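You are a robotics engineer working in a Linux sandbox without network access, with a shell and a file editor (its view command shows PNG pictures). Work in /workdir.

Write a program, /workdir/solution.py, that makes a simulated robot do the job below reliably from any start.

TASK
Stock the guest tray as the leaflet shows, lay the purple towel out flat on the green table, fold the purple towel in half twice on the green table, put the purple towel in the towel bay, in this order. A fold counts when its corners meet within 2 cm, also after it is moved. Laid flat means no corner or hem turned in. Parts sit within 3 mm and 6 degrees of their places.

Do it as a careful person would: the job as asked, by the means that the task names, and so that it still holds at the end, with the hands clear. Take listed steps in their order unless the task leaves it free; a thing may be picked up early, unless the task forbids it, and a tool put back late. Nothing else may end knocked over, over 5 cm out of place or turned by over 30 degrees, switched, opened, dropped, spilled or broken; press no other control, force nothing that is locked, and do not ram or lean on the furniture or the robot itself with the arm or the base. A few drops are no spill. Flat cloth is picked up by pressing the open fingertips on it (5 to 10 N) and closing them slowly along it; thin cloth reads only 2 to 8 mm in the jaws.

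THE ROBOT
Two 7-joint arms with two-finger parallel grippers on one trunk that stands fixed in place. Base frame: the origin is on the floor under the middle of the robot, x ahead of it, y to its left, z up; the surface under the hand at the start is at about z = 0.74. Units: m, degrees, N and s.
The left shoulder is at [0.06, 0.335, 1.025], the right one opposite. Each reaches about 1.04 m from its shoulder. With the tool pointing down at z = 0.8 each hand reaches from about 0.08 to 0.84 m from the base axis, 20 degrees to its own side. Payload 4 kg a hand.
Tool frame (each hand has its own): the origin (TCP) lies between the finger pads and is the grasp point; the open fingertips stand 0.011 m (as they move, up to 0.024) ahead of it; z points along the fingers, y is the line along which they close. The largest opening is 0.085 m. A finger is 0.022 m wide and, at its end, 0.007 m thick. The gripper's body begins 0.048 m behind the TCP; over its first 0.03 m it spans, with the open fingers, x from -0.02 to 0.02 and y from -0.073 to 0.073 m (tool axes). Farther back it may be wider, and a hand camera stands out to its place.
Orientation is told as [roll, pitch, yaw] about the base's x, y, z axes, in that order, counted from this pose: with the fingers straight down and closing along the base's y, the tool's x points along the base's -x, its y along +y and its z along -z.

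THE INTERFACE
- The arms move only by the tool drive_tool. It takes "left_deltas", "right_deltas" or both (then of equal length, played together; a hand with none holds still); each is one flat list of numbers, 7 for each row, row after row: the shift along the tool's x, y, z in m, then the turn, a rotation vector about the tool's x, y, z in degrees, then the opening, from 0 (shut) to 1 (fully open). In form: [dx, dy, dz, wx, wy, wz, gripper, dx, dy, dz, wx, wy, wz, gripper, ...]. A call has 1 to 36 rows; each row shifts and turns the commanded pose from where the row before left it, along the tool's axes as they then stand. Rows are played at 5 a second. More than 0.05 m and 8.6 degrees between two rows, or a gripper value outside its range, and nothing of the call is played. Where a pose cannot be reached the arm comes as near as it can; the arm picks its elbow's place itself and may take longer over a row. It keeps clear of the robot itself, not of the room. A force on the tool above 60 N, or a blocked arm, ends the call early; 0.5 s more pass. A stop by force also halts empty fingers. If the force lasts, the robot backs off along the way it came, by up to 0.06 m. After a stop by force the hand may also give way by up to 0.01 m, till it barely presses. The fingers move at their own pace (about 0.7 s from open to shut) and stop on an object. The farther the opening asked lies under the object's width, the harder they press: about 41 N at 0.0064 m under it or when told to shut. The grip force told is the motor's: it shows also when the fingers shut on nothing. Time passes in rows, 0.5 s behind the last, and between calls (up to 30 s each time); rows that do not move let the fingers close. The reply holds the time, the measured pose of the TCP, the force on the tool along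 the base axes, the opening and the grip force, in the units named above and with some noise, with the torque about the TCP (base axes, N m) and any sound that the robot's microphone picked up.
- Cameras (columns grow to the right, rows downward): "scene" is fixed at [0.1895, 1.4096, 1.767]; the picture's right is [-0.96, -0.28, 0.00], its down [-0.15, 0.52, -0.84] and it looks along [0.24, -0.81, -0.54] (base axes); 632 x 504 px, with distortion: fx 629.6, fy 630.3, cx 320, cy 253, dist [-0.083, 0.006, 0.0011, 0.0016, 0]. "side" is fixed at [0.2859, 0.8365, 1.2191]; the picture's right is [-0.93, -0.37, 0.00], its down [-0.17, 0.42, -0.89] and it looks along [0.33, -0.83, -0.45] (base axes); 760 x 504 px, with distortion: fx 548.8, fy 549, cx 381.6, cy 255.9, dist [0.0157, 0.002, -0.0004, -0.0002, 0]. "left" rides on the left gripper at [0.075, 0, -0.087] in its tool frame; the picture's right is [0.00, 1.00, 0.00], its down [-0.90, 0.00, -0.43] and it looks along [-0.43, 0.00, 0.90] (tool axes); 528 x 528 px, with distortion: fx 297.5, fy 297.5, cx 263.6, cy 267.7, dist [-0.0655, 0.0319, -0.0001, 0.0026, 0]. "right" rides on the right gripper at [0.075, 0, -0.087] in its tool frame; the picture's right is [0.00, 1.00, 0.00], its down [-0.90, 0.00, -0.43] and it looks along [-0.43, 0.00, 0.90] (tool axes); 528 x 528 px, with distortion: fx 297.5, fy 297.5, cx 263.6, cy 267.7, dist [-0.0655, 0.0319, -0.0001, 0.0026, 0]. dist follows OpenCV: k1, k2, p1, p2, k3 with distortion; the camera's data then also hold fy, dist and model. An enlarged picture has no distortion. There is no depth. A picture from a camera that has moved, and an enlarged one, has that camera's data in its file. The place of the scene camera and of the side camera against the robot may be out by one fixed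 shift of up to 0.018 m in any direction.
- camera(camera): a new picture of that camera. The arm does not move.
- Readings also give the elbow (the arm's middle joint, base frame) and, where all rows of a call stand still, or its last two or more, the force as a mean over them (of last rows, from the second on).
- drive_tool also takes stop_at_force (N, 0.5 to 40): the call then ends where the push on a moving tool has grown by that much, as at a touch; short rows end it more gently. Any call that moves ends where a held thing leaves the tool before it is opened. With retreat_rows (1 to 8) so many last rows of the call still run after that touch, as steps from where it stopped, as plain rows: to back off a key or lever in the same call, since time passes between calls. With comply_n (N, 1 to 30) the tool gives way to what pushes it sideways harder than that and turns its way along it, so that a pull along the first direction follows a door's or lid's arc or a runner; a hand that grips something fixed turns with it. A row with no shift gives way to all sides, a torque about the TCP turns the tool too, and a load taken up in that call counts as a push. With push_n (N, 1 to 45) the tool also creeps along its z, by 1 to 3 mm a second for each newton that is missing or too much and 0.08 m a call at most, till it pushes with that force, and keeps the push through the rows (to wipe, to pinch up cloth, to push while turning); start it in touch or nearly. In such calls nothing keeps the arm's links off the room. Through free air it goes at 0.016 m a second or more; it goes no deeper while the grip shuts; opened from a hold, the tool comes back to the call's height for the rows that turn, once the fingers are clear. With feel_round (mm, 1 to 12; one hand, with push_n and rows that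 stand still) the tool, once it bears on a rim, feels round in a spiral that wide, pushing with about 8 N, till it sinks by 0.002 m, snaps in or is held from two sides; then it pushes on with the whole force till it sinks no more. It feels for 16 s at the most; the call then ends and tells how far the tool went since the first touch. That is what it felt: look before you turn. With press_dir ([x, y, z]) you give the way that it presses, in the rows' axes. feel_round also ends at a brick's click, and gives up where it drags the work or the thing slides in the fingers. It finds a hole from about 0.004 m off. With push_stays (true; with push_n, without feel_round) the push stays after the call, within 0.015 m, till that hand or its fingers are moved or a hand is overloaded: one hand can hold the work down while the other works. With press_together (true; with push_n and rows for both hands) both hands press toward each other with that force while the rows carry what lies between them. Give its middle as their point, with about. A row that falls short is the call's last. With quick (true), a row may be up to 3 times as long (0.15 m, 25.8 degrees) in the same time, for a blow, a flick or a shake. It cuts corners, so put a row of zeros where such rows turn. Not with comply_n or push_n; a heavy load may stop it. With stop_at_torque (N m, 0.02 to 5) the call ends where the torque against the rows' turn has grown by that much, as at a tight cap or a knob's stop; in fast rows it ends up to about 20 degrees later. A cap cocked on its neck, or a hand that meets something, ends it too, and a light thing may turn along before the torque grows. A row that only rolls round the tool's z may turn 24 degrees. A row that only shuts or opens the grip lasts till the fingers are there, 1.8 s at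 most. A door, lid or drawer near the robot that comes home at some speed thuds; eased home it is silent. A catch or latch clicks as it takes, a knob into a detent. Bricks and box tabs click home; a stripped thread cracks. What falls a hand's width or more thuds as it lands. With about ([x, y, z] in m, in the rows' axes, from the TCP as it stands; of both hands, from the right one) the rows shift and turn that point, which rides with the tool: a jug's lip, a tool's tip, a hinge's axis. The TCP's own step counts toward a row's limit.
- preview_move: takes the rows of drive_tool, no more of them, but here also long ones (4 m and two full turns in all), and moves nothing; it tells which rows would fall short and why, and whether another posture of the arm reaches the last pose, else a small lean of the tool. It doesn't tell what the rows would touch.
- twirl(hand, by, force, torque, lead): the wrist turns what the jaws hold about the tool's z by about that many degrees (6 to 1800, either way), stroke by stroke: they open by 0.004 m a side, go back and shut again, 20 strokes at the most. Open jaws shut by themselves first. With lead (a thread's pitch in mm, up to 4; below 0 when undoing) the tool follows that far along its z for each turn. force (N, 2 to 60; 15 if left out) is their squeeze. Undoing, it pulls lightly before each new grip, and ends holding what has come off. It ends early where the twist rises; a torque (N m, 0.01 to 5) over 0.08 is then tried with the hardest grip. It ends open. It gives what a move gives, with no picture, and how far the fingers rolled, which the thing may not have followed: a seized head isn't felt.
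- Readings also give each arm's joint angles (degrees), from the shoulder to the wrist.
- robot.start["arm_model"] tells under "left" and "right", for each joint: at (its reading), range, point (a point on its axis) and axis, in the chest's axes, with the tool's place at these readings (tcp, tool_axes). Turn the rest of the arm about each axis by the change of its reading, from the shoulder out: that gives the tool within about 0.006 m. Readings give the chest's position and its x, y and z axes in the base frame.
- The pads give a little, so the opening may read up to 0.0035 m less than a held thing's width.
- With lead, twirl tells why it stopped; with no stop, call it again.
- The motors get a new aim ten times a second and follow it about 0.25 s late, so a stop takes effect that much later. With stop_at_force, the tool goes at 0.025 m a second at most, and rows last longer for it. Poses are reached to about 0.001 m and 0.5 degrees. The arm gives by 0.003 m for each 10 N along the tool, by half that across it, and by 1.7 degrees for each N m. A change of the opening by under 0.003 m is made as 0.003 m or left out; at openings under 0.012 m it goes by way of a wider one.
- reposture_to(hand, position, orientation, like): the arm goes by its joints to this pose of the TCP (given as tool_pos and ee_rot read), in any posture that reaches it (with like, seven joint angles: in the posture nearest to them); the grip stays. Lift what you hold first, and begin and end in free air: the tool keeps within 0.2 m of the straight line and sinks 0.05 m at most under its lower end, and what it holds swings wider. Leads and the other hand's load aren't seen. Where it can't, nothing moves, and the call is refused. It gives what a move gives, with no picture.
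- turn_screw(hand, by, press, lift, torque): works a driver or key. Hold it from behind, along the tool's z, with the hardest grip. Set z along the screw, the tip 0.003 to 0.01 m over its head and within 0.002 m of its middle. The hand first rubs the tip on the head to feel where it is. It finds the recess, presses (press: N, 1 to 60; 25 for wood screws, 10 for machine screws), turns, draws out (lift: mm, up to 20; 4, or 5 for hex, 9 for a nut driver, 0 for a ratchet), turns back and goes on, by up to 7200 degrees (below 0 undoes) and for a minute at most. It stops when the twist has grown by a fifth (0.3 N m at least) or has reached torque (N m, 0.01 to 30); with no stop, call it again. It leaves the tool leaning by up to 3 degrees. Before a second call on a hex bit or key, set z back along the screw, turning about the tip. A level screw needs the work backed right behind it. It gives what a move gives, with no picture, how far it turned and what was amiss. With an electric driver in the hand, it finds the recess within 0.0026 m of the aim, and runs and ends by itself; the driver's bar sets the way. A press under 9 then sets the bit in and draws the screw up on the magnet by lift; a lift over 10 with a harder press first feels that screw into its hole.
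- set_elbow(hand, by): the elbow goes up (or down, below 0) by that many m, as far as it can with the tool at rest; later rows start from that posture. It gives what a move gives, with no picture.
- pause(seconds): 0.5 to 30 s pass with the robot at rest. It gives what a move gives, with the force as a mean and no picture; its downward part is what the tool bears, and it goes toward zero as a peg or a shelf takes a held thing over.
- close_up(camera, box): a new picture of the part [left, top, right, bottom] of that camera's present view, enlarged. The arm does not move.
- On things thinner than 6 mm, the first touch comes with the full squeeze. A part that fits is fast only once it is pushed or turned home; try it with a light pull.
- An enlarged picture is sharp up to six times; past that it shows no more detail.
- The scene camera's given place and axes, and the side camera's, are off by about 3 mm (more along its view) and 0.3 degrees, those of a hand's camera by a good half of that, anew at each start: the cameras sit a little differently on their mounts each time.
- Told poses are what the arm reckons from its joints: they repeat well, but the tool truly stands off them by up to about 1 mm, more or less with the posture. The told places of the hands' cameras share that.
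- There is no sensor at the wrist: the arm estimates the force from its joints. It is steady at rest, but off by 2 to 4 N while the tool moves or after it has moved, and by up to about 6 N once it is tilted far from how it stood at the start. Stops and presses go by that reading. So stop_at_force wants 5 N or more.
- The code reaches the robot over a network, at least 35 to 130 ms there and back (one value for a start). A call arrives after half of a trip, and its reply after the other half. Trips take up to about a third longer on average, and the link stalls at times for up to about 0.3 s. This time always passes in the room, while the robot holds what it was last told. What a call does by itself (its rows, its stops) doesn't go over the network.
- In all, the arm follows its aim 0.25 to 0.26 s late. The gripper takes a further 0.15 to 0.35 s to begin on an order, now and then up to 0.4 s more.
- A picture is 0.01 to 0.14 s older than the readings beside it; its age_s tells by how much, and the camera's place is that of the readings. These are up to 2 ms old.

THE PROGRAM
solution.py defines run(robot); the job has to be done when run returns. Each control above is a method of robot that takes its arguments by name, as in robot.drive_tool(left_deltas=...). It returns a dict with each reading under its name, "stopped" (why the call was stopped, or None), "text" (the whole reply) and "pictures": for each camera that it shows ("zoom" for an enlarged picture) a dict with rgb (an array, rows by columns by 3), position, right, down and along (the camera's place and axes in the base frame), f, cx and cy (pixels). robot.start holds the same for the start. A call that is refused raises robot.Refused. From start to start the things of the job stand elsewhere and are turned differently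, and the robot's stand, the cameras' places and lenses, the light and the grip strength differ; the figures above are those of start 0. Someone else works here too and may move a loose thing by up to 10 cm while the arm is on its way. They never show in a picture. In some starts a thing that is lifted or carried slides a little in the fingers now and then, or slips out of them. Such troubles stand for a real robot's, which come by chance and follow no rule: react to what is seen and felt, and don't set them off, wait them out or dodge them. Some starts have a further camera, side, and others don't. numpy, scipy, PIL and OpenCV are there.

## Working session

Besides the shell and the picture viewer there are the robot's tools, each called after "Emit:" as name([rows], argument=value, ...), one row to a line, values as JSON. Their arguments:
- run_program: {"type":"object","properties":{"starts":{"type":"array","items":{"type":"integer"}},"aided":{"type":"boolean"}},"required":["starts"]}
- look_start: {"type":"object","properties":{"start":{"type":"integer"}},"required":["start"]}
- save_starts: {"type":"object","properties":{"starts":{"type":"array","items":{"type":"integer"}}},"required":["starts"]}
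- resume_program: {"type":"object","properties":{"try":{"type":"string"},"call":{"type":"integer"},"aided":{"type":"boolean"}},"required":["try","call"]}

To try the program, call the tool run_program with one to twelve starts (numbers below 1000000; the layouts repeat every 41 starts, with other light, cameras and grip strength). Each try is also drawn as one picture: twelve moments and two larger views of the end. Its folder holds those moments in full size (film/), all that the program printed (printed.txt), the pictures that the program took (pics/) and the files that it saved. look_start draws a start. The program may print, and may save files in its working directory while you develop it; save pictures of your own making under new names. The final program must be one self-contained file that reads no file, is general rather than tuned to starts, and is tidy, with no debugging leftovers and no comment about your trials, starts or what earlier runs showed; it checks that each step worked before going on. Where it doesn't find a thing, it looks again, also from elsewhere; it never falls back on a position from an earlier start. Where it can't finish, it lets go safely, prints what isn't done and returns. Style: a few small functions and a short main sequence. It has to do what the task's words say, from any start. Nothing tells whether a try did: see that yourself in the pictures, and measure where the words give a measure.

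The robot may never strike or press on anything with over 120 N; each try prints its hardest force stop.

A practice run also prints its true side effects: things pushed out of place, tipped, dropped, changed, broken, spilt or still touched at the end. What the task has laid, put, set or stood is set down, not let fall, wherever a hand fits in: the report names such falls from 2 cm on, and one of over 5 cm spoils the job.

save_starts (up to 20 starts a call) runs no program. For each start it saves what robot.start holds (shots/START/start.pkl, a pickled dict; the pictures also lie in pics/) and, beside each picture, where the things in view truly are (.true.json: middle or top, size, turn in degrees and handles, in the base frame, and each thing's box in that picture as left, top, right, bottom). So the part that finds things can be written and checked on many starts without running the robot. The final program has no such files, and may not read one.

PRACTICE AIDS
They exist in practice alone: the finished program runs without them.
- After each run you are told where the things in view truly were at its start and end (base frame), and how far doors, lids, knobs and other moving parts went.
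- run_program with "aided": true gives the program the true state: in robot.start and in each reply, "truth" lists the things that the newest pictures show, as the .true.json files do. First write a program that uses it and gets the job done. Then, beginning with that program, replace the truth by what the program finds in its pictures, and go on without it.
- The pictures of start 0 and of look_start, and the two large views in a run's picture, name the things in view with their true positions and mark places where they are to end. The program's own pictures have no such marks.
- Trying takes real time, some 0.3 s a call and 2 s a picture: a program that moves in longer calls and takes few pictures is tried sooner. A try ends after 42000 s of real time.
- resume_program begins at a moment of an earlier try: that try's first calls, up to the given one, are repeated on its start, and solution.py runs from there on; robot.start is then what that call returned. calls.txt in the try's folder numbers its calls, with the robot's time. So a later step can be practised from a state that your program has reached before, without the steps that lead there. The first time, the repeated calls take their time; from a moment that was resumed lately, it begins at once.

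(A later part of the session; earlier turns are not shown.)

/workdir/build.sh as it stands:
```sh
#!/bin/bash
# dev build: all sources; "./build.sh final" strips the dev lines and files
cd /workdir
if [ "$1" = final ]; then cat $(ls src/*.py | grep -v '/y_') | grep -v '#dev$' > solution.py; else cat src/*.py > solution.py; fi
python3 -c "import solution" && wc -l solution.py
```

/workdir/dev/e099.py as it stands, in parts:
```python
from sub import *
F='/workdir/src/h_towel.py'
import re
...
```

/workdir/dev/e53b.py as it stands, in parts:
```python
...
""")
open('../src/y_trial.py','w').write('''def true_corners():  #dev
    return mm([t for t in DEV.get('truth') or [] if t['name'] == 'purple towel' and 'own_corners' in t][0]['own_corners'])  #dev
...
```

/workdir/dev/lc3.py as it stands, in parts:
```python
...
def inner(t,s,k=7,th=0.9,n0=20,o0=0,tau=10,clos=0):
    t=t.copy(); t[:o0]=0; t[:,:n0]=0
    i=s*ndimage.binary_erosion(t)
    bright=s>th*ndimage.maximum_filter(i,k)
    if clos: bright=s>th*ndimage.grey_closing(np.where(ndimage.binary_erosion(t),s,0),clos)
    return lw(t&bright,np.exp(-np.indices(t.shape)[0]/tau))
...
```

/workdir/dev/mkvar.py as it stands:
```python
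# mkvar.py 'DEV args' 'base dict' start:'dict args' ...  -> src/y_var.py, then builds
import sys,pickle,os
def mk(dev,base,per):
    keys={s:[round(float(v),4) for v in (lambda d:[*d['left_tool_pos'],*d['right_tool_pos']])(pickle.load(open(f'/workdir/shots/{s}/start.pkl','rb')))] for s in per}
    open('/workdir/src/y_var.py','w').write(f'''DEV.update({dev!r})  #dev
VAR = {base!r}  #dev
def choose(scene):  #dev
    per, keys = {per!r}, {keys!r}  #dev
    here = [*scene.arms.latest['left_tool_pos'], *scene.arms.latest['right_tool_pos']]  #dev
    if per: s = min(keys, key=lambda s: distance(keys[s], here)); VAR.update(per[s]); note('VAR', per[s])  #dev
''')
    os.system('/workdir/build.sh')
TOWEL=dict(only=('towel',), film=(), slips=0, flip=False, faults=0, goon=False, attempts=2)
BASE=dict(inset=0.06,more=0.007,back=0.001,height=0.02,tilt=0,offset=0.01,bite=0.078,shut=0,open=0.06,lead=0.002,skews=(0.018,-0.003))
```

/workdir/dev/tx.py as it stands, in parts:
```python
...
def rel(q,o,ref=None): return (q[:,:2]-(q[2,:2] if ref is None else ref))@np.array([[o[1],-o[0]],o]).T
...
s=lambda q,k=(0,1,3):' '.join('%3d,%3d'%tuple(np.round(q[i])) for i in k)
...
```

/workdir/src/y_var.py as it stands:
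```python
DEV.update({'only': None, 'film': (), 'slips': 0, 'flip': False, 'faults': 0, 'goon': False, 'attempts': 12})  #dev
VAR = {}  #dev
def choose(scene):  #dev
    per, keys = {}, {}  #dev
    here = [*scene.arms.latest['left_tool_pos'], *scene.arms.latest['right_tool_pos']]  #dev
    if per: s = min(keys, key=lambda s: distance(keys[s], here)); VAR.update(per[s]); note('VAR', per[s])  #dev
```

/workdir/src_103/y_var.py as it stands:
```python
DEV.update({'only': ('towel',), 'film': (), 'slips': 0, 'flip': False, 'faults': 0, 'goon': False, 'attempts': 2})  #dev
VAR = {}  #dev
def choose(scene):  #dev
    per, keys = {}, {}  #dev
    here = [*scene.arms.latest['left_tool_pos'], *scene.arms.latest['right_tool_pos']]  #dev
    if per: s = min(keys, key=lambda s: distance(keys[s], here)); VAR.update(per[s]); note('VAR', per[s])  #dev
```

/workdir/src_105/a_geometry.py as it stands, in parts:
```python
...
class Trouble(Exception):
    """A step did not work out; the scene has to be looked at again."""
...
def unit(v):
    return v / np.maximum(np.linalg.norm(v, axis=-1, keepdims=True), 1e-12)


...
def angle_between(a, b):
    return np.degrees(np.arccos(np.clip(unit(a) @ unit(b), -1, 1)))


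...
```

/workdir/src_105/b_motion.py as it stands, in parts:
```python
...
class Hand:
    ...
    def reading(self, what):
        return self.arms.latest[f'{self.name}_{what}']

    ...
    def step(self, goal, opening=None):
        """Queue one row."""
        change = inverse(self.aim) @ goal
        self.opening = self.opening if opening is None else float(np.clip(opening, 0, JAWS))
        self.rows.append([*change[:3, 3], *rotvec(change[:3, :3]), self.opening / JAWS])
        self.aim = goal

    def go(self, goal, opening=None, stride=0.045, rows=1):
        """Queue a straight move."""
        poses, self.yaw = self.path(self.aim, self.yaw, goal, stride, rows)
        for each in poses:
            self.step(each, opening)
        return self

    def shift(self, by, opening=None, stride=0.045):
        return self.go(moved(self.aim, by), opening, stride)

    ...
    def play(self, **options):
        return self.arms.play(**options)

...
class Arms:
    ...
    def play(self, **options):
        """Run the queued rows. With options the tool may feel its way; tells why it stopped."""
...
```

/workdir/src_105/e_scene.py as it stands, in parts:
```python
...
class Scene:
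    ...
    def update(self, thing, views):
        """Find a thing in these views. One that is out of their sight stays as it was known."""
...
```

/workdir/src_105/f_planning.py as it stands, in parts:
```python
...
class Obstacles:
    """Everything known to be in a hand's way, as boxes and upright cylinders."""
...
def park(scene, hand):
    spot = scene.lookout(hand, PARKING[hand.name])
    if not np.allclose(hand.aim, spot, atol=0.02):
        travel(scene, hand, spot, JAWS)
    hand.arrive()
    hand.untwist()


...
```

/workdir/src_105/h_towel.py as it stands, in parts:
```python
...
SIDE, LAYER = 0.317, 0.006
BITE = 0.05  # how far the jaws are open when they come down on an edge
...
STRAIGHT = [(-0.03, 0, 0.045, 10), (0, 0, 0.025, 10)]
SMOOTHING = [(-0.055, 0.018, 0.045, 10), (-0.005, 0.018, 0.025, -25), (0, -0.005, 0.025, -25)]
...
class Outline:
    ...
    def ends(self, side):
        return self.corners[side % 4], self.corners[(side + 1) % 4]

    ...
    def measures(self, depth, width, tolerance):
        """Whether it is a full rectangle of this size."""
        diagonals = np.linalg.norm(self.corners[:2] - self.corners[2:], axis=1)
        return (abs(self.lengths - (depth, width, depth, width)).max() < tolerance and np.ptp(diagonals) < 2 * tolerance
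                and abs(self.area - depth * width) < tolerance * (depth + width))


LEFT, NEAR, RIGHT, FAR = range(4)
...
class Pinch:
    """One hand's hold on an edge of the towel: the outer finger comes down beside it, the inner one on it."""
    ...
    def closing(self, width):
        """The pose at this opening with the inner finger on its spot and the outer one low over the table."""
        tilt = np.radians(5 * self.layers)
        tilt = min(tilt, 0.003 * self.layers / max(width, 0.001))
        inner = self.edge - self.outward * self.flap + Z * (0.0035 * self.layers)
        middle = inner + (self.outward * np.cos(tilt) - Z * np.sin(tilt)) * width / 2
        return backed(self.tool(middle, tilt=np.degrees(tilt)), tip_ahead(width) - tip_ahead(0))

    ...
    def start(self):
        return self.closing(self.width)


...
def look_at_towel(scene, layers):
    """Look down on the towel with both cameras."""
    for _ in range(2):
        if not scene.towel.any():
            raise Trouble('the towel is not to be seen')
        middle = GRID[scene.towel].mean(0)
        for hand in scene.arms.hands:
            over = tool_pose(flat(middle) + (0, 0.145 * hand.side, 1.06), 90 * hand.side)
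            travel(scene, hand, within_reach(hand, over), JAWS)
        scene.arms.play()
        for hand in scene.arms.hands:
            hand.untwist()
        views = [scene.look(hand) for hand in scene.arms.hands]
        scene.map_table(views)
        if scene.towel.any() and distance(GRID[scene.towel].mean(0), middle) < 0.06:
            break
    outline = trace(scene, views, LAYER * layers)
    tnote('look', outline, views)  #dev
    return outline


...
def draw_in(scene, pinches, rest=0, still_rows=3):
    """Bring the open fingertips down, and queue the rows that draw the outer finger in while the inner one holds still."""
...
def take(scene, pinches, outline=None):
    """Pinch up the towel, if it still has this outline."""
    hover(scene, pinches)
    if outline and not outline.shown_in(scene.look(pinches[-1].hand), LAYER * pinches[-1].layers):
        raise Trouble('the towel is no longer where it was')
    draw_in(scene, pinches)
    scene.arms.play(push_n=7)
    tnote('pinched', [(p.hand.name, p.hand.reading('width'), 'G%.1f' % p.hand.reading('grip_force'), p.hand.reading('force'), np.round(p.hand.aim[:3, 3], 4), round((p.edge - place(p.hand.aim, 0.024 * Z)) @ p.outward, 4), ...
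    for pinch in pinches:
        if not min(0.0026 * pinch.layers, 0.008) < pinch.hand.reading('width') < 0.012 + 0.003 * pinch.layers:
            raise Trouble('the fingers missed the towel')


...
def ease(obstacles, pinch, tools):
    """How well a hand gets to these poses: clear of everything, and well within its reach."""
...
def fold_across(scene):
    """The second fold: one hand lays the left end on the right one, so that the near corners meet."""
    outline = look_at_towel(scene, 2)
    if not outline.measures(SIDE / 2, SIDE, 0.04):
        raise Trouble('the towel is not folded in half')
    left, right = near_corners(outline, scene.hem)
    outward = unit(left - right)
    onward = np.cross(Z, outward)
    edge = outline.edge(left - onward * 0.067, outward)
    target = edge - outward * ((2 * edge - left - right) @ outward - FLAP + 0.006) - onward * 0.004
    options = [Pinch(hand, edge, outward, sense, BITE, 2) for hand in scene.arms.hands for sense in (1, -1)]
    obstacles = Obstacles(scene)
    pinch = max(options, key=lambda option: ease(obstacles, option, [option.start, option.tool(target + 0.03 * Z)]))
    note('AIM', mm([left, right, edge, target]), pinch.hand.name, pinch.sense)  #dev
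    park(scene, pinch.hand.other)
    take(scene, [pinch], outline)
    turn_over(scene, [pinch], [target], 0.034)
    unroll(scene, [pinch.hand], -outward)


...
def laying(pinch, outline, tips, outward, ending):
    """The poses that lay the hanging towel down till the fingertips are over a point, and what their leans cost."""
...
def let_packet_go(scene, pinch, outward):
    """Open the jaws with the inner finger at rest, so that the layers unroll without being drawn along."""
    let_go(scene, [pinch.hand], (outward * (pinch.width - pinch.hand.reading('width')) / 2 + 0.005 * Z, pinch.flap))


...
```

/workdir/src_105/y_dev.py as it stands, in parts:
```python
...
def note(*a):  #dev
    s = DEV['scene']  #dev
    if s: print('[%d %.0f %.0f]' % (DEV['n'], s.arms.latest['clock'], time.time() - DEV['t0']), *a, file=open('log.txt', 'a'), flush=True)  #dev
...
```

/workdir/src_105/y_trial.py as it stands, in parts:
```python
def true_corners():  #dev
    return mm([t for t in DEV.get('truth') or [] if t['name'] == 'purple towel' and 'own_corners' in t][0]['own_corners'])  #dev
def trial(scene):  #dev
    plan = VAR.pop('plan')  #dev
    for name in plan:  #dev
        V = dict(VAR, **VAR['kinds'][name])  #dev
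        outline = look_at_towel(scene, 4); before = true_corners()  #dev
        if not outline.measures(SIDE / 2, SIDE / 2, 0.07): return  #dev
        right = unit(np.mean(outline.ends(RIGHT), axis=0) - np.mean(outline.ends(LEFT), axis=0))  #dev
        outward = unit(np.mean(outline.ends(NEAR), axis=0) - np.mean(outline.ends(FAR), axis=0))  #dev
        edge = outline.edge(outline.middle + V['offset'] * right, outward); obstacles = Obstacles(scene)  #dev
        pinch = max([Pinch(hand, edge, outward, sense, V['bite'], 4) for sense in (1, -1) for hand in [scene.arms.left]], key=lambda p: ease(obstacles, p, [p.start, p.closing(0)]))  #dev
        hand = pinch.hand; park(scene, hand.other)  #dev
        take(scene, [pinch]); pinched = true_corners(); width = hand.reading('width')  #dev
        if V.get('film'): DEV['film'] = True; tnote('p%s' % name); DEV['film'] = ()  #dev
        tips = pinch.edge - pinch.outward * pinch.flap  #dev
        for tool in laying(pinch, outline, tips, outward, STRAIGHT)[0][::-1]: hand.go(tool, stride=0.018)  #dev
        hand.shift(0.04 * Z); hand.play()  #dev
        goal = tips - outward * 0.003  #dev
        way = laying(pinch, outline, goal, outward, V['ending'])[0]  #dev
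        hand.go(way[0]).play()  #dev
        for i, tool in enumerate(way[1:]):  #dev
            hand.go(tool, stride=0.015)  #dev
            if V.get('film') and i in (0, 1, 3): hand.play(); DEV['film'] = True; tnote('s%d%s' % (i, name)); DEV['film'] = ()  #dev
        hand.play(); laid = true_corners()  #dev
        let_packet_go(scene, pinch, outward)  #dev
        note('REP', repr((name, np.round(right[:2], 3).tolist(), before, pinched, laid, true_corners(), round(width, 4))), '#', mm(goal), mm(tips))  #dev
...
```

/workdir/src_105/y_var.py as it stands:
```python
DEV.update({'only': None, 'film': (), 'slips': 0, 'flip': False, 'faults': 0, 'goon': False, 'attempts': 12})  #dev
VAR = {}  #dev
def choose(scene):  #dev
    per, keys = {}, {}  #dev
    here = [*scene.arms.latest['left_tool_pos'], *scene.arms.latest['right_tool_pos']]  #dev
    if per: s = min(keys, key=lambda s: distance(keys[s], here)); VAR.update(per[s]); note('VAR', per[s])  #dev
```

```bash
cd /workdir && cp -r src src_105b && python3 - <<'E'
p='src/h_towel.py'; t=open(p).read()
t=t.replace("""        inner = self.edge - self.outward * self.flap + Z * (0.0035 * self.layers)
""","""        inner = self.edge - self.outward * self.flap + Z * (0.0035 * self.layers)
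        if self.layers == 4 and VAR.get('floor'): inner[2] = min(inner[2], self.edge[2] + max(0.0022 + width * np.sin(tilt), VAR['floor']))  #dev
""")
t=t.replace("""    scene.arms.play()
    for pinch in pinches:
        widths = np.clip(""","""    scene.arms.play()
    if pinches[0].layers == 4 and VAR.get('floor'): [pinches[0].hand.step(pinches[0].hand.aim) for _ in range(3)]; scene.arms.play(push_n=7); note('touch', pinches[0].hand.reading('force'), mm(pinches[0].hand.aim[:3, 3] - pinches[0].start[:3, 3]))  #dev
    for pinch in pinches:
        widths = np.clip(""")
t=t.replace("""    draw_in(scene, pinches)
    scene.arms.play(push_n=7)
""","""    draw_in(scene, pinches)
    if pinches[0].layers == 4 and VAR.get('floor'): scene.arms.play()  #dev
    scene.arms.play(push_n=7)
""")
t=t.replace("""    options = [Pinch(hand, edge, outward, sense, BITE, 2) for""","""    target = target - outward * VAR.get('more', 0)  #dev
    options = [Pinch(hand, edge, outward, sense, BITE, 2) for""")
open(p,'w').write(t)
open('src/y_trial.py','w').write('''def true_corners():  #dev
    return mm([t for t in DEV.get('truth') or [] if t['name'] == 'purple towel' and 'own_corners' in t][0]['own_corners'])  #dev
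def trial(scene):  #dev
    plan = VAR.pop('plan'); hand = scene.arms.right; base = dict(VAR)  #dev
    for name in plan:  #dev
        VAR.clear(); VAR.update(base, **base['kinds'][name]); V = VAR  #dev
        outline = look_at_towel(scene, 4); before = true_corners()  #dev
        if not outline.measures(SIDE / 2, SIDE / 2, 0.06): break  #dev
        outward = unit(np.mean(outline.ends(RIGHT), axis=0) - np.mean(outline.ends(LEFT), axis=0))  #dev
        edge = outline.edge(outline.middle + V['offset'] * outline.outward(NEAR), outward); obstacles = Obstacles(scene)  #dev
        pinch = max([Pinch(hand, edge, outward, sense, V['bite'], 4) for sense in (1, -1)], key=lambda p: ease(obstacles, p, [p.start, p.closing(0)]))  #dev
        park(scene, hand.other)  #dev
        take(scene, [pinch]); pinched = true_corners(); width = hand.reading('width'); force = hand.reading('force')[2]  #dev
        tips = pinch.edge - pinch.outward * pinch.flap  #dev
        for tool in laying(pinch, outline, tips, outward, STRAIGHT)[0][::-1]: hand.go(tool, stride=0.018)  #dev
        up = hand.aim; hand.shift(0.06 * Z); hand.play(); hand.shift(np.array([0.1, 0, 0.05])); hand.shift(np.array([-0.1, 0, -0.05])); hand.play()  #dev
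        goal = tips + outward * 0.002 + outline.outward(FAR) * 0.012  #dev
        way = laying(pinch, outline, goal, outward, SMOOTHING)[0]  #dev
        hand.go(way[0]).play()  #dev
        for tool in way[1:]: hand.go(tool, stride=0.015)  #dev
        hand.play(); laid = true_corners(); w2 = hand.reading('width')  #dev
        let_packet_go(scene, pinch, outward)  #dev
        note('REP', repr((name, np.round(outward[:2], 3).tolist(), before, pinched, laid, true_corners(), round(width, 4))), '#', round(w2, 4), force, round(angle_between(way[-1][:3, 2], -Z)))  #dev
    look_at_towel(scene, 4)  #dev
    if VAR.get('stop'): raise Trouble('trial over')  #dev
''')
E
cat src/z_main.py | tail -60; ls shots | sort -n | tr '\n' ' '
```

```text
def free_hand(scene, hand):
    """Set down whatever the hand holds, and draw the open jaws back."""
    with suppress(Trouble):
        hand.resume()
        hand.arrive()
    for _ in range(2):
        if hand.holds() and isinstance(hand.load, Part):
            with suppress(Trouble):
                put_aside(scene, hand)
                hand.play()
    if hand.holds():
        hand.shift(Z * (TABLE - hand.aim[2, 3]), stride=0.004).play(stop_at_force=6)
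    if hand.load:
        hand.load.frame, hand.load.lost, hand.load.fell_at = None, True, hand.aim[:3, 3]
        hand.load = None
    if hand.aim[2, 3] < 1:
        hand.grip(max(hand.reading('width') + PUT_ROOM, 0.025))
        hand.go(within_reach(hand, backed(hand.aim, 0.05)), stride=0.02).play()


def free_hands(scene):
    """Empty both hands and park them. Each gets a second turn, since one may be in the other's way."""
    for action, hand in itertools.product((free_hand, park, park), scene.arms.hands):
        with suppress(Trouble):
            action(scene, hand)


def persist(scene, attempts, step, *arguments):
    """Do a step; after trouble, free the hands, look at everything afresh and try again."""
    for attempt in range(attempts):
        try:
            if attempt:
                free_hands(scene)
                scene.survey(scene.tour())
                dump(scene)  #dev
            return step(scene, *arguments)
        except (Trouble, ValueError) as trouble:
            note('Trouble:', repr(trouble) if isinstance(trouble, Trouble) else traceback.format_exc())  #dev
            print(f'Trouble: {trouble}')
    raise Trouble('too many attempts')


def run(robot):
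    scene = Scene(Arms(robot))
    watch(scene)  #dev
    steps = [(f'seat the {part.name}', 12, stock, part) for part in scene.parts]
    steps += [('lay the towel flat and fold it', 4, fold_toward), ('fold the towel again', 4, fold_across),
              ('put the towel in the bay', 4, stow)]
    if DEV['only']: steps = [step for step in steps if any(word in step[0] for word in DEV['only'])]  #dev
    steps = [(step[0], min(step[1], DEV['attempts']), *step[2:]) for step in steps]  #dev
    try:
        scene.settle_in()
        dump(scene)  #dev
        while steps:
            persist(scene, *steps[0][1:])
            steps.pop(0)
    except (Trouble, ValueError) as trouble:
        print(f'Stopped ({trouble}). Not done: ' + '; '.join(step[0] for step in steps))
    free_hands(scene)
    note('end')  #dev
0 1 2 3 4 5 6 7 8 9 10 11 12 13 14 15 16 17 18 19 20 21 22 23 24 25 26 27 28 29 30 31 32 33 34 35 36 37 38 39 40 41 42 43 44 45 46 47 48 49 50 51 
```

```bash
cd /workdir/dev && cat > e106.py <<'E'
from mkvar import *
kinds=dict(a=dict(floor=0),b=dict(floor=0.010),c=dict(floor=0.007))
P={27:'cbac',26:'bcab',23:'ccba',18:'bbca',22:'cacb',35:'babc',15:'cbca'}
mk(dict(TOWEL,attempts=1),dict(offset=0.024,bite=0.064,more=0.007,kinds=kinds,stop=True),{s:dict(plan=list(p)) for s,p in P.items()})
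E
python3 e106.py
```

```text
2272 solution.py
```

Emit:
run_program(starts=[27,26,23,18,22,35,15], aided=true)

```text
start 27: the program ran to its end; ended at 296 s after 125 calls; force stops 0; side effects: none; picture: runs/106_start27/film.png
truly, at the start (base frame, m): guest tray middle [0.469, -0.39, 0.753], turned -104.0 degrees; green rinsing cup middle [0.283, 0.397, 0.784], turned 32.0 degrees; green cup lid middle [0.365, 0.355, 0.761], turned -90.0 degrees; shampoo bottle middle [0.535, 0.24, 0.79], turned -90.0 degrees; body wash bottle middle [0.465, 0.24, 0.79], turned -90.0 degrees; white soap dish middle [0.278, 0.238, 0.756], turned -40.0 degrees; yellow soap bar middle [0.385, 0.255, 0.759], turned -90.0 degrees; toothbrush box middle [0.54, 0.375, 0.827], turned -90.0 degrees; toothbrush box middle [0.54, 0.315, 0.827], turned -90.0 degrees; purple towel middle [0.461, -0.049, 0.754], its own corners [[0.597, 0.065, 0.743], [0.353, 0.128, 0.744], [0.338, -0.163, 0.743], [0.533, -0.227, 0.758]], 63% lying open; green table top [0.62, -0.05, 0.74], turned -90.0 degrees; towel bay top [0.401, -0.374, 0.745], turned -104.0 degrees; grey parts board middle [0.42, 0.3, 0.753], turned -90.0 degrees
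truly, at the end (base frame, m): guest tray middle [0.469, -0.39, 0.753], turned -104.0 degrees; green rinsing cup middle [0.283, 0.397, 0.784], turned 32.0 degrees; green cup lid middle [0.365, 0.355, 0.761], turned -90.0 degrees; shampoo bottle middle [0.535, 0.24, 0.79], turned -90.0 degrees; body wash bottle middle [0.465, 0.24, 0.79], turned -90.0 degrees; white soap dish middle [0.278, 0.238, 0.756], turned -40.0 degrees; yellow soap bar middle [0.385, 0.255, 0.759], turned -90.0 degrees; toothbrush box middle [0.54, 0.375, 0.827], turned -90.0 degrees; toothbrush box middle [0.54, 0.315, 0.827], turned -90.0 degrees; purple towel middle [0.353, -0.118, 0.753], its own corners [[0.255, -0.171, 0.743], [0.257, -0.168, 0.758], [0.259, -0.148, 0.743], [0.256, -0.16, 0.746]], 28% lying open; green table top [0.62, -0.05, 0.74], turned -90.0 degrees; towel bay top [0.401, -0.374, 0.745], turned -104.0 degrees; grey parts board middle [0.42, 0.3, 0.753], turned -90.0 degrees
Trouble: trial over
Stopped (too many attempts). Not done: put the towel in the bay

start 26: the program ran to its end; ended at 251 s after 116 calls; force stops 0; side effects: none; picture: runs/106_start26/film.png
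truly, at the start (base frame, m): guest tray middle [0.502, -0.534, 0.753], turned -32.0 degrees; green rinsing cup middle [0.453, 0.31, 0.784], turned -90.0 degrees; green cup lid middle [0.363, 0.311, 0.761], turned -90.0 degrees; shampoo bottle middle [0.532, 0.194, 0.79], turned -90.0 degrees; body wash bottle middle [0.462, 0.195, 0.79], turned -90.0 degrees; white soap dish middle [0.27, 0.297, 0.756], turned 31.0 degrees; yellow soap bar middle [0.301, 0.146, 0.758], turned -143.0 degrees; toothbrush box middle [0.538, 0.329, 0.827], turned -90.0 degrees; toothbrush box middle [0.538, 0.269, 0.827], turned -90.0 degrees; purple towel middle [0.475, -0.119, 0.754], its own corners [[0.584, 0.02, 0.743], [0.333, 0.032, 0.744], [0.378, -0.256, 0.743], [0.581, -0.279, 0.758]], 63% lying open; green table top [0.62, -0.1, 0.74], turned -90.0 degrees; towel bay top [0.465, -0.593, 0.745], turned -32.0 degrees; grey parts board middle [0.418, 0.255, 0.753], turned -90.0 degrees
truly, at the end (base frame, m): guest tray middle [0.502, -0.534, 0.753], turned -32.0 degrees; green rinsing cup middle [0.453, 0.31, 0.784], turned -90.0 degrees; green cup lid middle [0.363, 0.311, 0.761], turned -90.0 degrees; shampoo bottle middle [0.532, 0.194, 0.79], turned -90.0 degrees; body wash bottle middle [0.462, 0.195, 0.79], turned -90.0 degrees; white soap dish middle [0.27, 0.297, 0.756], turned 31.0 degrees; yellow soap bar middle [0.301, 0.146, 0.758], turned -143.0 degrees; toothbrush box middle [0.538, 0.329, 0.827], turned -90.0 degrees; toothbrush box middle [0.538, 0.269, 0.827], turned -90.0 degrees; purple towel middle [0.388, -0.159, 0.754], its own corners [[0.295, -0.212, 0.753], [0.292, -0.196, 0.76], [0.291, -0.207, 0.743], [0.296, -0.217, 0.748]], 28% lying open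; green table top [0.62, -0.1, 0.74], turned -90.0 degrees; towel bay top [0.465, -0.593, 0.745], turned -32.0 degrees; grey parts board middle [0.418, 0.255, 0.753], turned -90.0 degrees
Trouble: trial over
Stopped (too many attempts). Not done: put the towel in the bay

start 23: the program ran to its end; ended at 263 s after 112 calls; force stops 0; side effects: none; picture: runs/106_start23/film.png
truly, at the start (base frame, m): guest tray middle [0.605, -0.348, 0.753], turned -34.0 degrees; green rinsing cup middle [0.607, 0.427, 0.784], turned -101.0 degrees; green cup lid middle [0.519, 0.444, 0.761], turned -101.0 degrees; shampoo bottle middle [0.664, 0.299, 0.79], turned -101.0 degrees; body wash bottle middle [0.595, 0.312, 0.79], turned -101.0 degrees; white soap dish middle [0.436, 0.336, 0.756], turned -126.0 degrees; yellow soap bar middle [0.416, 0.45, 0.758], turned 105.0 degrees; toothbrush box middle [0.694, 0.43, 0.827], turned -101.0 degrees; toothbrush box middle [0.683, 0.371, 0.827], turned -101.0 degrees; purple towel middle [0.578, 0.074, 0.754], its own corners [[0.721, 0.178, 0.743], [0.483, 0.259, 0.744], [0.447, -0.03, 0.743], [0.636, -0.108, 0.758]], 63% lying open; green table top [0.77, 0.05, 0.74], turned -90.0 degrees; towel bay top [0.566, -0.406, 0.745], turned -34.0 degrees; grey parts board middle [0.562, 0.379, 0.753], turned -101.0 degrees
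truly, at the end (base frame, m): guest tray middle [0.605, -0.348, 0.753], turned -34.0 degrees; green rinsing cup middle [0.607, 0.427, 0.784], turned -101.0 degrees; green cup lid middle [0.519, 0.444, 0.761], turned -101.0 degrees; shampoo bottle middle [0.664, 0.299, 0.79], turned -101.0 degrees; body wash bottle middle [0.595, 0.312, 0.79], turned -101.0 degrees; white soap dish middle [0.436, 0.336, 0.756], turned -126.0 degrees; yellow soap bar middle [0.416, 0.45, 0.758], turned 105.0 degrees; toothbrush box middle [0.694, 0.43, 0.827], turned -101.0 degrees; toothbrush box middle [0.683, 0.371, 0.827], turned -101.0 degrees; purple towel middle [0.504, -0.034, 0.753], its own corners [[0.42, -0.113, 0.744], [0.424, -0.096, 0.762], [0.415, -0.077, 0.743], [0.415, -0.102, 0.744]], 28% lying open; green table top [0.77, 0.05, 0.74], turned -90.0 degrees; towel bay top [0.566, -0.406, 0.745], turned -34.0 degrees; grey parts board middle [0.562, 0.379, 0.753], turned -101.0 degrees
Trouble: trial over
Stopped (too many attempts). Not done: put the towel in the bay

start 18: the program ran to its end; ended at 245 s after 112 calls; force stops 0; side effects: none; picture: runs/106_start18/film.png
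truly, at the start (base frame, m): guest tray middle [0.662, -0.374, 0.753], turned -19.0 degrees; green rinsing cup middle [0.62, 0.43, 0.784], turned -95.0 degrees; green cup lid middle [0.53, 0.438, 0.761], turned -95.0 degrees; shampoo bottle middle [0.689, 0.308, 0.79], turned -95.0 degrees; body wash bottle middle [0.464, 0.324, 0.79], turned 55.0 degrees; white soap dish middle [0.449, 0.475, 0.756], turned 178.0 degrees; yellow soap bar middle [0.541, 0.336, 0.759], turned -95.0 degrees; toothbrush box middle [0.706, 0.442, 0.827], turned -95.0 degrees; toothbrush box middle [0.701, 0.382, 0.827], turned -95.0 degrees; purple towel middle [0.591, 0.07, 0.754], its own corners [[0.755, 0.137, 0.743], [0.543, 0.272, 0.744], [0.439, -0.001, 0.743], [0.605, -0.121, 0.758]], 63% lying open; green table top [0.77, 0.05, 0.74], turned -90.0 degrees; towel bay top [0.64, -0.44, 0.745], turned -19.0 degrees; grey parts board middle [0.58, 0.378, 0.753], turned -95.0 degrees
truly, at the end (base frame, m): guest tray middle [0.662, -0.374, 0.753], turned -19.0 degrees; green rinsing cup middle [0.62, 0.43, 0.784], turned -95.0 degrees; green cup lid middle [0.53, 0.438, 0.761], turned -95.0 degrees; shampoo bottle middle [0.689, 0.308, 0.79], turned -95.0 degrees; body wash bottle middle [0.464, 0.324, 0.79], turned 55.0 degrees; white soap dish middle [0.449, 0.475, 0.756], turned 178.0 degrees; yellow soap bar middle [0.541, 0.336, 0.759], turned -95.0 degrees; toothbrush box middle [0.706, 0.442, 0.827], turned -95.0 degrees; toothbrush box middle [0.701, 0.382, 0.827], turned -95.0 degrees; purple towel middle [0.51, -0.035, 0.754], its own corners [[0.416, -0.088, 0.753], [0.417, -0.072, 0.76], [0.416, -0.084, 0.743], [0.415, -0.092, 0.747]], 27% lying open; green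 table top [0.77, 0.05, 0.74], turned -90.0 degrees; towel bay top [0.64, -0.44, 0.745], turned -19.0 degrees; grey parts board middle [0.58, 0.378, 0.753], turned -95.0 degrees
truly, parts that move: brown carton right bottom flap turns from 90 (shut) to 0 (open) degrees: -0 at the start, -0 to -0 on the way, -0 at the end; brown carton back bottom flap turns from 90 (shut) to 0 (open) degrees: 0 at the start, 0 to 0 on the way, 0 at the end; brown carton front bottom flap turns from 90 (shut) to 0 (open) degrees: 0 at the start, 0 to 0 on the way, 0 at the end; brown carton left bottom flap turns from 90 (shut) to 0 (open) degrees: 0 at the start, 0 to 0 on the way, 0 at the end
Trouble: trial over
Stopped (too many attempts). Not done: put the towel in the bay

start 22: the program ran to its end; ended at 245 s after 112 calls; force stops 0; side effects: none; picture: runs/106_start22/film.png
truly, at the start (base frame, m): guest tray middle [0.551, -0.539, 0.753], turned -63.0 degrees; green rinsing cup middle [0.513, 0.298, 0.784], turned -95.0 degrees; green cup lid middle [0.424, 0.306, 0.761], turned -95.0 degrees; shampoo bottle middle [0.359, 0.235, 0.79], turned 139.0 degrees; body wash bottle middle [0.513, 0.183, 0.79], turned -95.0 degrees; white soap dish middle [0.337, 0.149, 0.755], turned -58.0 degrees; yellow soap bar middle [0.435, 0.205, 0.759], turned -95.0 degrees; toothbrush box middle [0.6, 0.31, 0.827], turned -95.0 degrees; toothbrush box middle [0.594, 0.251, 0.827], turned -95.0 degrees; purple towel middle [0.511, -0.099, 0.754], its own corners [[0.647, 0.015, 0.743], [0.403, 0.078, 0.744], [0.388, -0.213, 0.743], [0.583, -0.277, 0.758]], 63% lying open; green table top [0.67, -0.1, 0.74], turned -90.0 degrees; towel bay top [0.489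, -0.571, 0.745], turned -63.0 degrees; grey parts board middle [0.474, 0.247, 0.753], turned -95.0 degrees
truly, at the end (base frame, m): guest tray middle [0.551, -0.539, 0.753], turned -63.0 degrees; green rinsing cup middle [0.513, 0.298, 0.784], turned -95.0 degrees; green cup lid middle [0.424, 0.306, 0.761], turned -95.0 degrees; shampoo bottle middle [0.359, 0.235, 0.79], turned 139.0 degrees; body wash bottle middle [0.513, 0.183, 0.79], turned -95.0 degrees; white soap dish middle [0.337, 0.149, 0.755], turned -58.0 degrees; yellow soap bar middle [0.435, 0.205, 0.759], turned -95.0 degrees; toothbrush box middle [0.6, 0.31, 0.827], turned -95.0 degrees; toothbrush box middle [0.594, 0.251, 0.827], turned -95.0 degrees; purple towel middle [0.412, -0.23, 0.755], its own corners [[0.311, -0.263, 0.753], [0.312, -0.246, 0.76], [0.311, -0.261, 0.743], [0.312, -0.269, 0.747]], 26% lying open; green table top [0.67, -0.1, 0.74], turned -90.0 degrees; towel bay top [0.489, -0.571, 0.745], turned -63.0 degrees; grey parts board middle [0.474, 0.247, 0.753], turned -95.0 degrees
truly, parts that move: brown carton back bottom flap turns from 90 (shut) to 0 (open) degrees: 0 at the start, 0 to 0 on the way, 0 at the end; brown carton back wall turns from 90 (shut) to 0 (open) degrees: 178 at the start, 178 to 178 on the way, 178 at the end; brown carton right bottom flap turns from 90 (shut) to 0 (open) degrees: -0 at the start, -0 to -0 on the way, -0 at the end; brown carton front bottom flap turns from 90 (shut) to 0 (open) degrees: 0 at the start, 0 to 0 on the way, 0 at the end; brown carton left bottom flap turns from 90 (shut) to 0 (open) degrees: 0 at the start, 0 to 0 on the way, 0 at the end
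Trouble: trial over
Stopped (too many attempts). Not done: put the towel in the bay

start 35: the program ran to its end; ended at 242 s after 112 calls; force stops 0; side effects: none; picture: runs/106_start35/film.png
truly, at the start (base frame, m): guest tray middle [0.745, -0.462, 0.753], turned 106.0 degrees; green rinsing cup middle [0.412, 0.356, 0.784], turned -70.0 degrees; green cup lid middle [0.499, 0.355, 0.761], turned -87.0 degrees; shampoo bottle middle [0.675, 0.248, 0.79], turned -87.0 degrees; body wash bottle middle [0.605, 0.245, 0.79], turned -87.0 degrees; white soap dish middle [0.434, 0.249, 0.756], turned 37.0 degrees; yellow soap bar middle [0.524, 0.256, 0.759], turned -87.0 degrees; toothbrush box middle [0.673, 0.383, 0.827], turned -87.0 degrees; toothbrush box middle [0.676, 0.323, 0.827], turned -87.0 degrees; purple towel middle [0.568, -0.036, 0.754], its own corners [[0.662, 0.114, 0.743], [0.411, 0.1, 0.744], [0.486, -0.182, 0.743], [0.69, -0.184, 0.758]], 63% lying open; green table top [0.77, -0.05, 0.74], turned -90.0 degrees; towel bay top [0.812, -0.442, 0.745], turned 106.0 degrees; grey parts board middle [0.557, 0.303, 0.753], turned -87.0 degrees
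truly, at the end (base frame, m): guest tray middle [0.745, -0.462, 0.753], turned 106.0 degrees; green rinsing cup middle [0.412, 0.356, 0.784], turned -70.0 degrees; green cup lid middle [0.499, 0.355, 0.761], turned -87.0 degrees; shampoo bottle middle [0.675, 0.248, 0.79], turned -87.0 degrees; body wash bottle middle [0.605, 0.245, 0.79], turned -87.0 degrees; white soap dish middle [0.434, 0.249, 0.756], turned 37.0 degrees; yellow soap bar middle [0.524, 0.256, 0.759], turned -87.0 degrees; toothbrush box middle [0.673, 0.383, 0.827], turned -87.0 degrees; toothbrush box middle [0.676, 0.323, 0.827], turned -87.0 degrees; purple towel middle [0.509, -0.187, 0.752], its own corners [[0.426, -0.257, 0.743], [0.428, -0.256, 0.754], [0.422, -0.232, 0.743], [0.416, -0.242, 0.749]], 27% lying open; green table top [0.77, -0.05, 0.74], turned -90.0 degrees; towel bay top [0.812, -0.442, 0.745], turned 106.0 degrees; grey parts board middle [0.557, 0.303, 0.753], turned -87.0 degrees
truly, parts that move: brown carton back bottom flap turns from 90 (shut) to 0 (open) degrees: 0 at the start, 0 to 0 on the way, 0 at the end; brown carton right bottom flap turns from 90 (shut) to 0 (open) degrees: -0 at the start, -0 to -0 on the way, -0 at the end; brown carton front bottom flap turns from 90 (shut) to 0 (open) degrees: 0 at the start, 0 to 0 on the way, 0 at the end; brown carton left bottom flap turns from 90 (shut) to 0 (open) degrees: 0 at the start, 0 to 0 on the way, 0 at the end
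Trouble: trial over
Stopped (too many attempts). Not done: put the towel in the bay

start 15: the program ran to its end; ended at 256 s after 112 calls; force stops 0; side effects: none; picture: runs/106_start15/film.png
truly, at the start (base frame, m): guest tray middle [0.744, -0.578, 0.753], turned 39.0 degrees; green rinsing cup middle [0.608, 0.287, 0.784], turned -90.0 degrees; green cup lid middle [0.518, 0.288, 0.761], turned -90.0 degrees; shampoo bottle middle [0.687, 0.171, 0.79], turned -90.0 degrees; body wash bottle middle [0.617, 0.172, 0.79], turned -90.0 degrees; white soap dish middle [0.407, 0.177, 0.754], turned 158.0 degrees; yellow soap bar middle [0.432, 0.306, 0.759], turned -104.0 degrees; toothbrush box middle [0.693, 0.306, 0.827], turned -90.0 degrees; toothbrush box middle [0.692, 0.246, 0.827], turned -90.0 degrees; purple towel middle [0.582, -0.121, 0.754], its own corners [[0.709, 0.002, 0.743], [0.462, 0.048, 0.744], [0.468, -0.244, 0.743], [0.666, -0.294, 0.758]], 62% lying open; green table top [0.77, -0.1, 0.74], turned -90.0 degrees; towel bay top [0.788, -0.633, 0.745], turned 39.0 degrees
truly, at the end (base frame, m): guest tray middle [0.744, -0.578, 0.753], turned 39.0 degrees; green rinsing cup middle [0.608, 0.287, 0.784], turned -90.0 degrees; green cup lid middle [0.518, 0.288, 0.761], turned -90.0 degrees; shampoo bottle middle [0.687, 0.171, 0.79], turned -90.0 degrees; body wash bottle middle [0.617, 0.172, 0.79], turned -90.0 degrees; white soap dish middle [0.407, 0.177, 0.754], turned 158.0 degrees; yellow soap bar middle [0.432, 0.306, 0.759], turned -104.0 degrees; toothbrush box middle [0.693, 0.306, 0.827], turned -90.0 degrees; toothbrush box middle [0.692, 0.246, 0.827], turned -90.0 degrees; purple towel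 middle [0.515, -0.203, 0.755], its own corners [[0.422, -0.271, 0.744], [0.424, -0.262, 0.754], [0.456, -0.263, 0.743], [0.419, -0.256, 0.743]], 26% lying open; green table top [0.77, -0.1, 0.74], turned -90.0 degrees; towel bay top [0.788, -0.633, 0.745], turned 39.0 degrees; grey parts board middle [0.572, 0.232, 0.753], turned -90.0 degrees
Trouble: trial over
Stopped (too many attempts). Not done: put the towel in the bay
```

```bash
cd /workdir && cp solution.py dev/build_106.py && cp final_105.py solution.py && cd dev && cat > rq.py <<'E'
from tx import *
for run in sys.argv[1:]:
  out=[]
  for d in sorted(glob.glob(f'/workdir/runs/{run}_start*')):
    for i,(l,rest) in enumerate(re.findall(r'REP (\(.*\)) # (.*)',open(d+'/log.txt').read())):
        name,o,b,p,la,a,w=eval(l); o=np.array(o); b,p,la,a=[np.array(x,float) for x in (b,p,la,a)]; w2,f,lean=map(float,rest.split()[:3])
        out.append((name,i,'%s %2s.%d'%(name,d.split('start')[-1],i),s(rel(b,o)),'| ch',s(rel(a,o)-rel(b,o)),'| z',np.int32(a[:,2]-740).tolist(),'w %.1f>%.1f F%2.0f lean%2.0f'%(w*1000,w2*1000,f,lean),'zp',np.int32(p[:,2]-740).tolist()))
  for x in sorted(out): print(*x[2:])
E
python3 rq.py 106; grep -h touch ../runs/106_start27/log.txt; tail -1 ../runs/106_start*/log.txt | grep end
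```

```text
a 22.1  -4,  4  -3,  0  -3,  7 | ch   0,  2   2, -1   0,  2 | z [13, 20, 3, 7] w 11.8>10.7 F 5 lean25 zp [29, 52, 16, 19]
a 35.1  -4, 32  -8, 31   3,  8 | ch  -7,  8  -3,  0  -4, 10 | z [3, 13, 3, 7] w 10.7>10.5 F 5 lean25 zp [10, 48, 19, 26]
a 26.2  -3,  3  -4, -1  -3,  2 | ch  -1,  0   3, -7  -1,  3 | z [14, 20, 3, 8] w 12.5>11.2 F 4 lean25 zp [26, 56, 10, 19]
a 27.2  -7, 26  -6, 24  -5, 15 | ch   3, -2   0, -5   3, -2 | z [4, 17, 3, 6] w 13.7>12.0 F 4 lean25 zp [14, 31, 15, 19]
a 15.3  27, 16  25,  8  31,  3 | ch   6, -3   7, -4   7, -4 | z [4, 14, 3, 3] w 10.8>9.6 F 6 lean25 zp [19, 69, 6, 19]
a 18.3  -1,  3  -3, -7  -2,  6 | ch   0,  1   6, -4   0,  2 | z [13, 20, 3, 7] w 13.3>12.1 F 7 lean25 zp [26, 59, 11, 17]
a 23.3  -4, 29 -16, 22   0, 16 | ch  -1,  7   7, -3   0,  9 | z [4, 22, 3, 4] w 12.8>11.6 F 6 lean25 zp [18, 63, 18, 20]
b 18.0   1, 14  -4,  8   4, -1 | ch  -5, -1  -5, -3  -3,  3 | z [11, 20, 3, 9] w 13.6>12.4 F12 lean25 zp [23, 70, 9, 26]
b 26.0  -3,  7 -10, 12  -1, -7 | ch   2, -4   8,-15   2,  2 | z [12, 21, 3, 9] w 13.6>12.5 F10 lean25 zp [27, 38, 4, 22]
b 35.0  -4, 27  -8, 21   0,  0 | ch   1,  5   1, 10   3,  8 | z [3, 17, 3, 11] w 9.2>8.0 F 7 lean25 zp [20, 60, 20, 30]
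b 15.1   2, 19   2, 14   8,  2 | ch  10, -1  11, -3  10,  0 | z [10, 19, 3, 8] w 11.5>10.1 F 7 lean25 zp [22, 67, 17, 29]
b 18.1  -4, 13  -9,  5   1,  2 | ch   2, -3   4, -1   1,  6 | z [13, 21, 3, 8] w 13.3>12.1 F 8 lean25 zp [30, 64, 13, 27]
b 27.1  -3, 25  -3, 23  -1, 13 | ch  -2,  2  -1,  2  -2,  3 | z [3, 15, 3, 4] w 14.1>13.2 F 9 lean25 zp [15, 39, 20, 19]
b 23.2  -5, 31 -16, 27  -3, 17 | ch   0, -2  -1, -6   2, -1 | z [3, 20, 3, 4] w 13.3>12.5 F 6 lean25 zp [21, 70, 17, 24]
b 35.2 -11, 40 -11, 31  -1, 18 | ch   1, -9   2, -4   1, -4 | z [3, 13, 3, 8] w 13.2>12.5 F 8 lean25 zp [7, 46, 15, 20]
b 22.3  -1,  3   2, -7  -4,  8 | ch   0, -1   4, -7   0, -1 | z [13, 20, 3, 7] w 12.6>11.1 F12 lean25 zp [39, 60, 19, 25]
b 26.3  -5,  2   0, -8  -5,  4 | ch   0,  2   2, -3  -2,  5 | z [13, 20, 3, 8] w 12.7>11.6 F 5 lean25 zp [28, 59, 17, 22]
c 15.0  -1, 18  -4, 15   3, -6 | ch   3,  1   6, -1   5,  8 | z [7, 19, 3, 10] w 11.3>10.1 F13 lean25 zp [19, 58, 16, 30]
c 22.0   3,  0  -1,  1   3, -6 | ch  -6,  4  -2, -1  -6, 13 | z [14, 21, 3, 7] w 12.9>11.5 F13 lean25 zp [31, 38, 8, 24]
c 23.0  -2, 19  -7, 12   0, -4 | ch  -2, 15  -6, 18  -3, 24 | z [3, 17, 3, 4] w 11.3>9.6 F10 lean25 zp [11, 66, 7, 16]
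c 27.0   0, 16  -6, 15   0,  0 | ch   0,  9   5,  8   0, 13 | z [3, 15, 3, 5] w 10.7>9.2 F11 lean25 zp [19, 40, 16, 22]
c 23.1  -7, 34 -15, 30  -4, 20 | ch   2, -3   0, -2   2, -3 | z [3, 17, 3, 4] w 13.3>11.6 F 9 lean25 zp [17, 66, 11, 19]
c 26.1  -1,  3  -2, -3   1, -5 | ch  -2,  0  -2,  2  -5,  7 | z [14, 21, 3, 8] w 12.7>11.2 F11 lean25 zp [29, 55, 10, 20]
c 15.2  10, 19  12, 12  18,  4 | ch  17, -5  14, -6  13, -3 | z [3, 14, 3, 3] w 12.5>10.8 F 9 lean25 zp [14, 66, 7, 18]
c 18.2  -3, 10  -5,  3   1,  8 | ch   3, -7   1,-10  -2, -2 | z [14, 20, 3, 8] w 12.8>11.6 F 9 lean25 zp [26, 56, 9, 13]
c 22.2  -4,  5  -1, -1  -4,  8 | ch   4, -2   1, -6   2,  0 | z [13, 21, 3, 8] w 14.1>12.9 F11 lean25 zp [31, 54, 11, 12]
c 27.3  -4, 24  -7, 19  -2, 13 | ch   3,  0   5,  1   2, -1 | z [3, 18, 3, 6] w 12.8>11.5 F12 lean25 zp [16, 41, 17, 21]
c 35.3 -12, 30 -11, 26  -1, 14 | ch   6, -6   3, -3   6, -4 | z [3, 14, 3, 9] w 13.5>12.5 F 9 lean25 zp [14, 31, 17, 22]
[75 171 534] touch [-0.2, -3.2, 2.3] [0, 0, 1]
[88 202 715] touch [2.7, -4.1, 6.6] [0, 1, 0]
[114 270 1056] touch [-0.6, -1.8, 4.5] [0, 1, 1]tail: option used in invalid context -- 1
```

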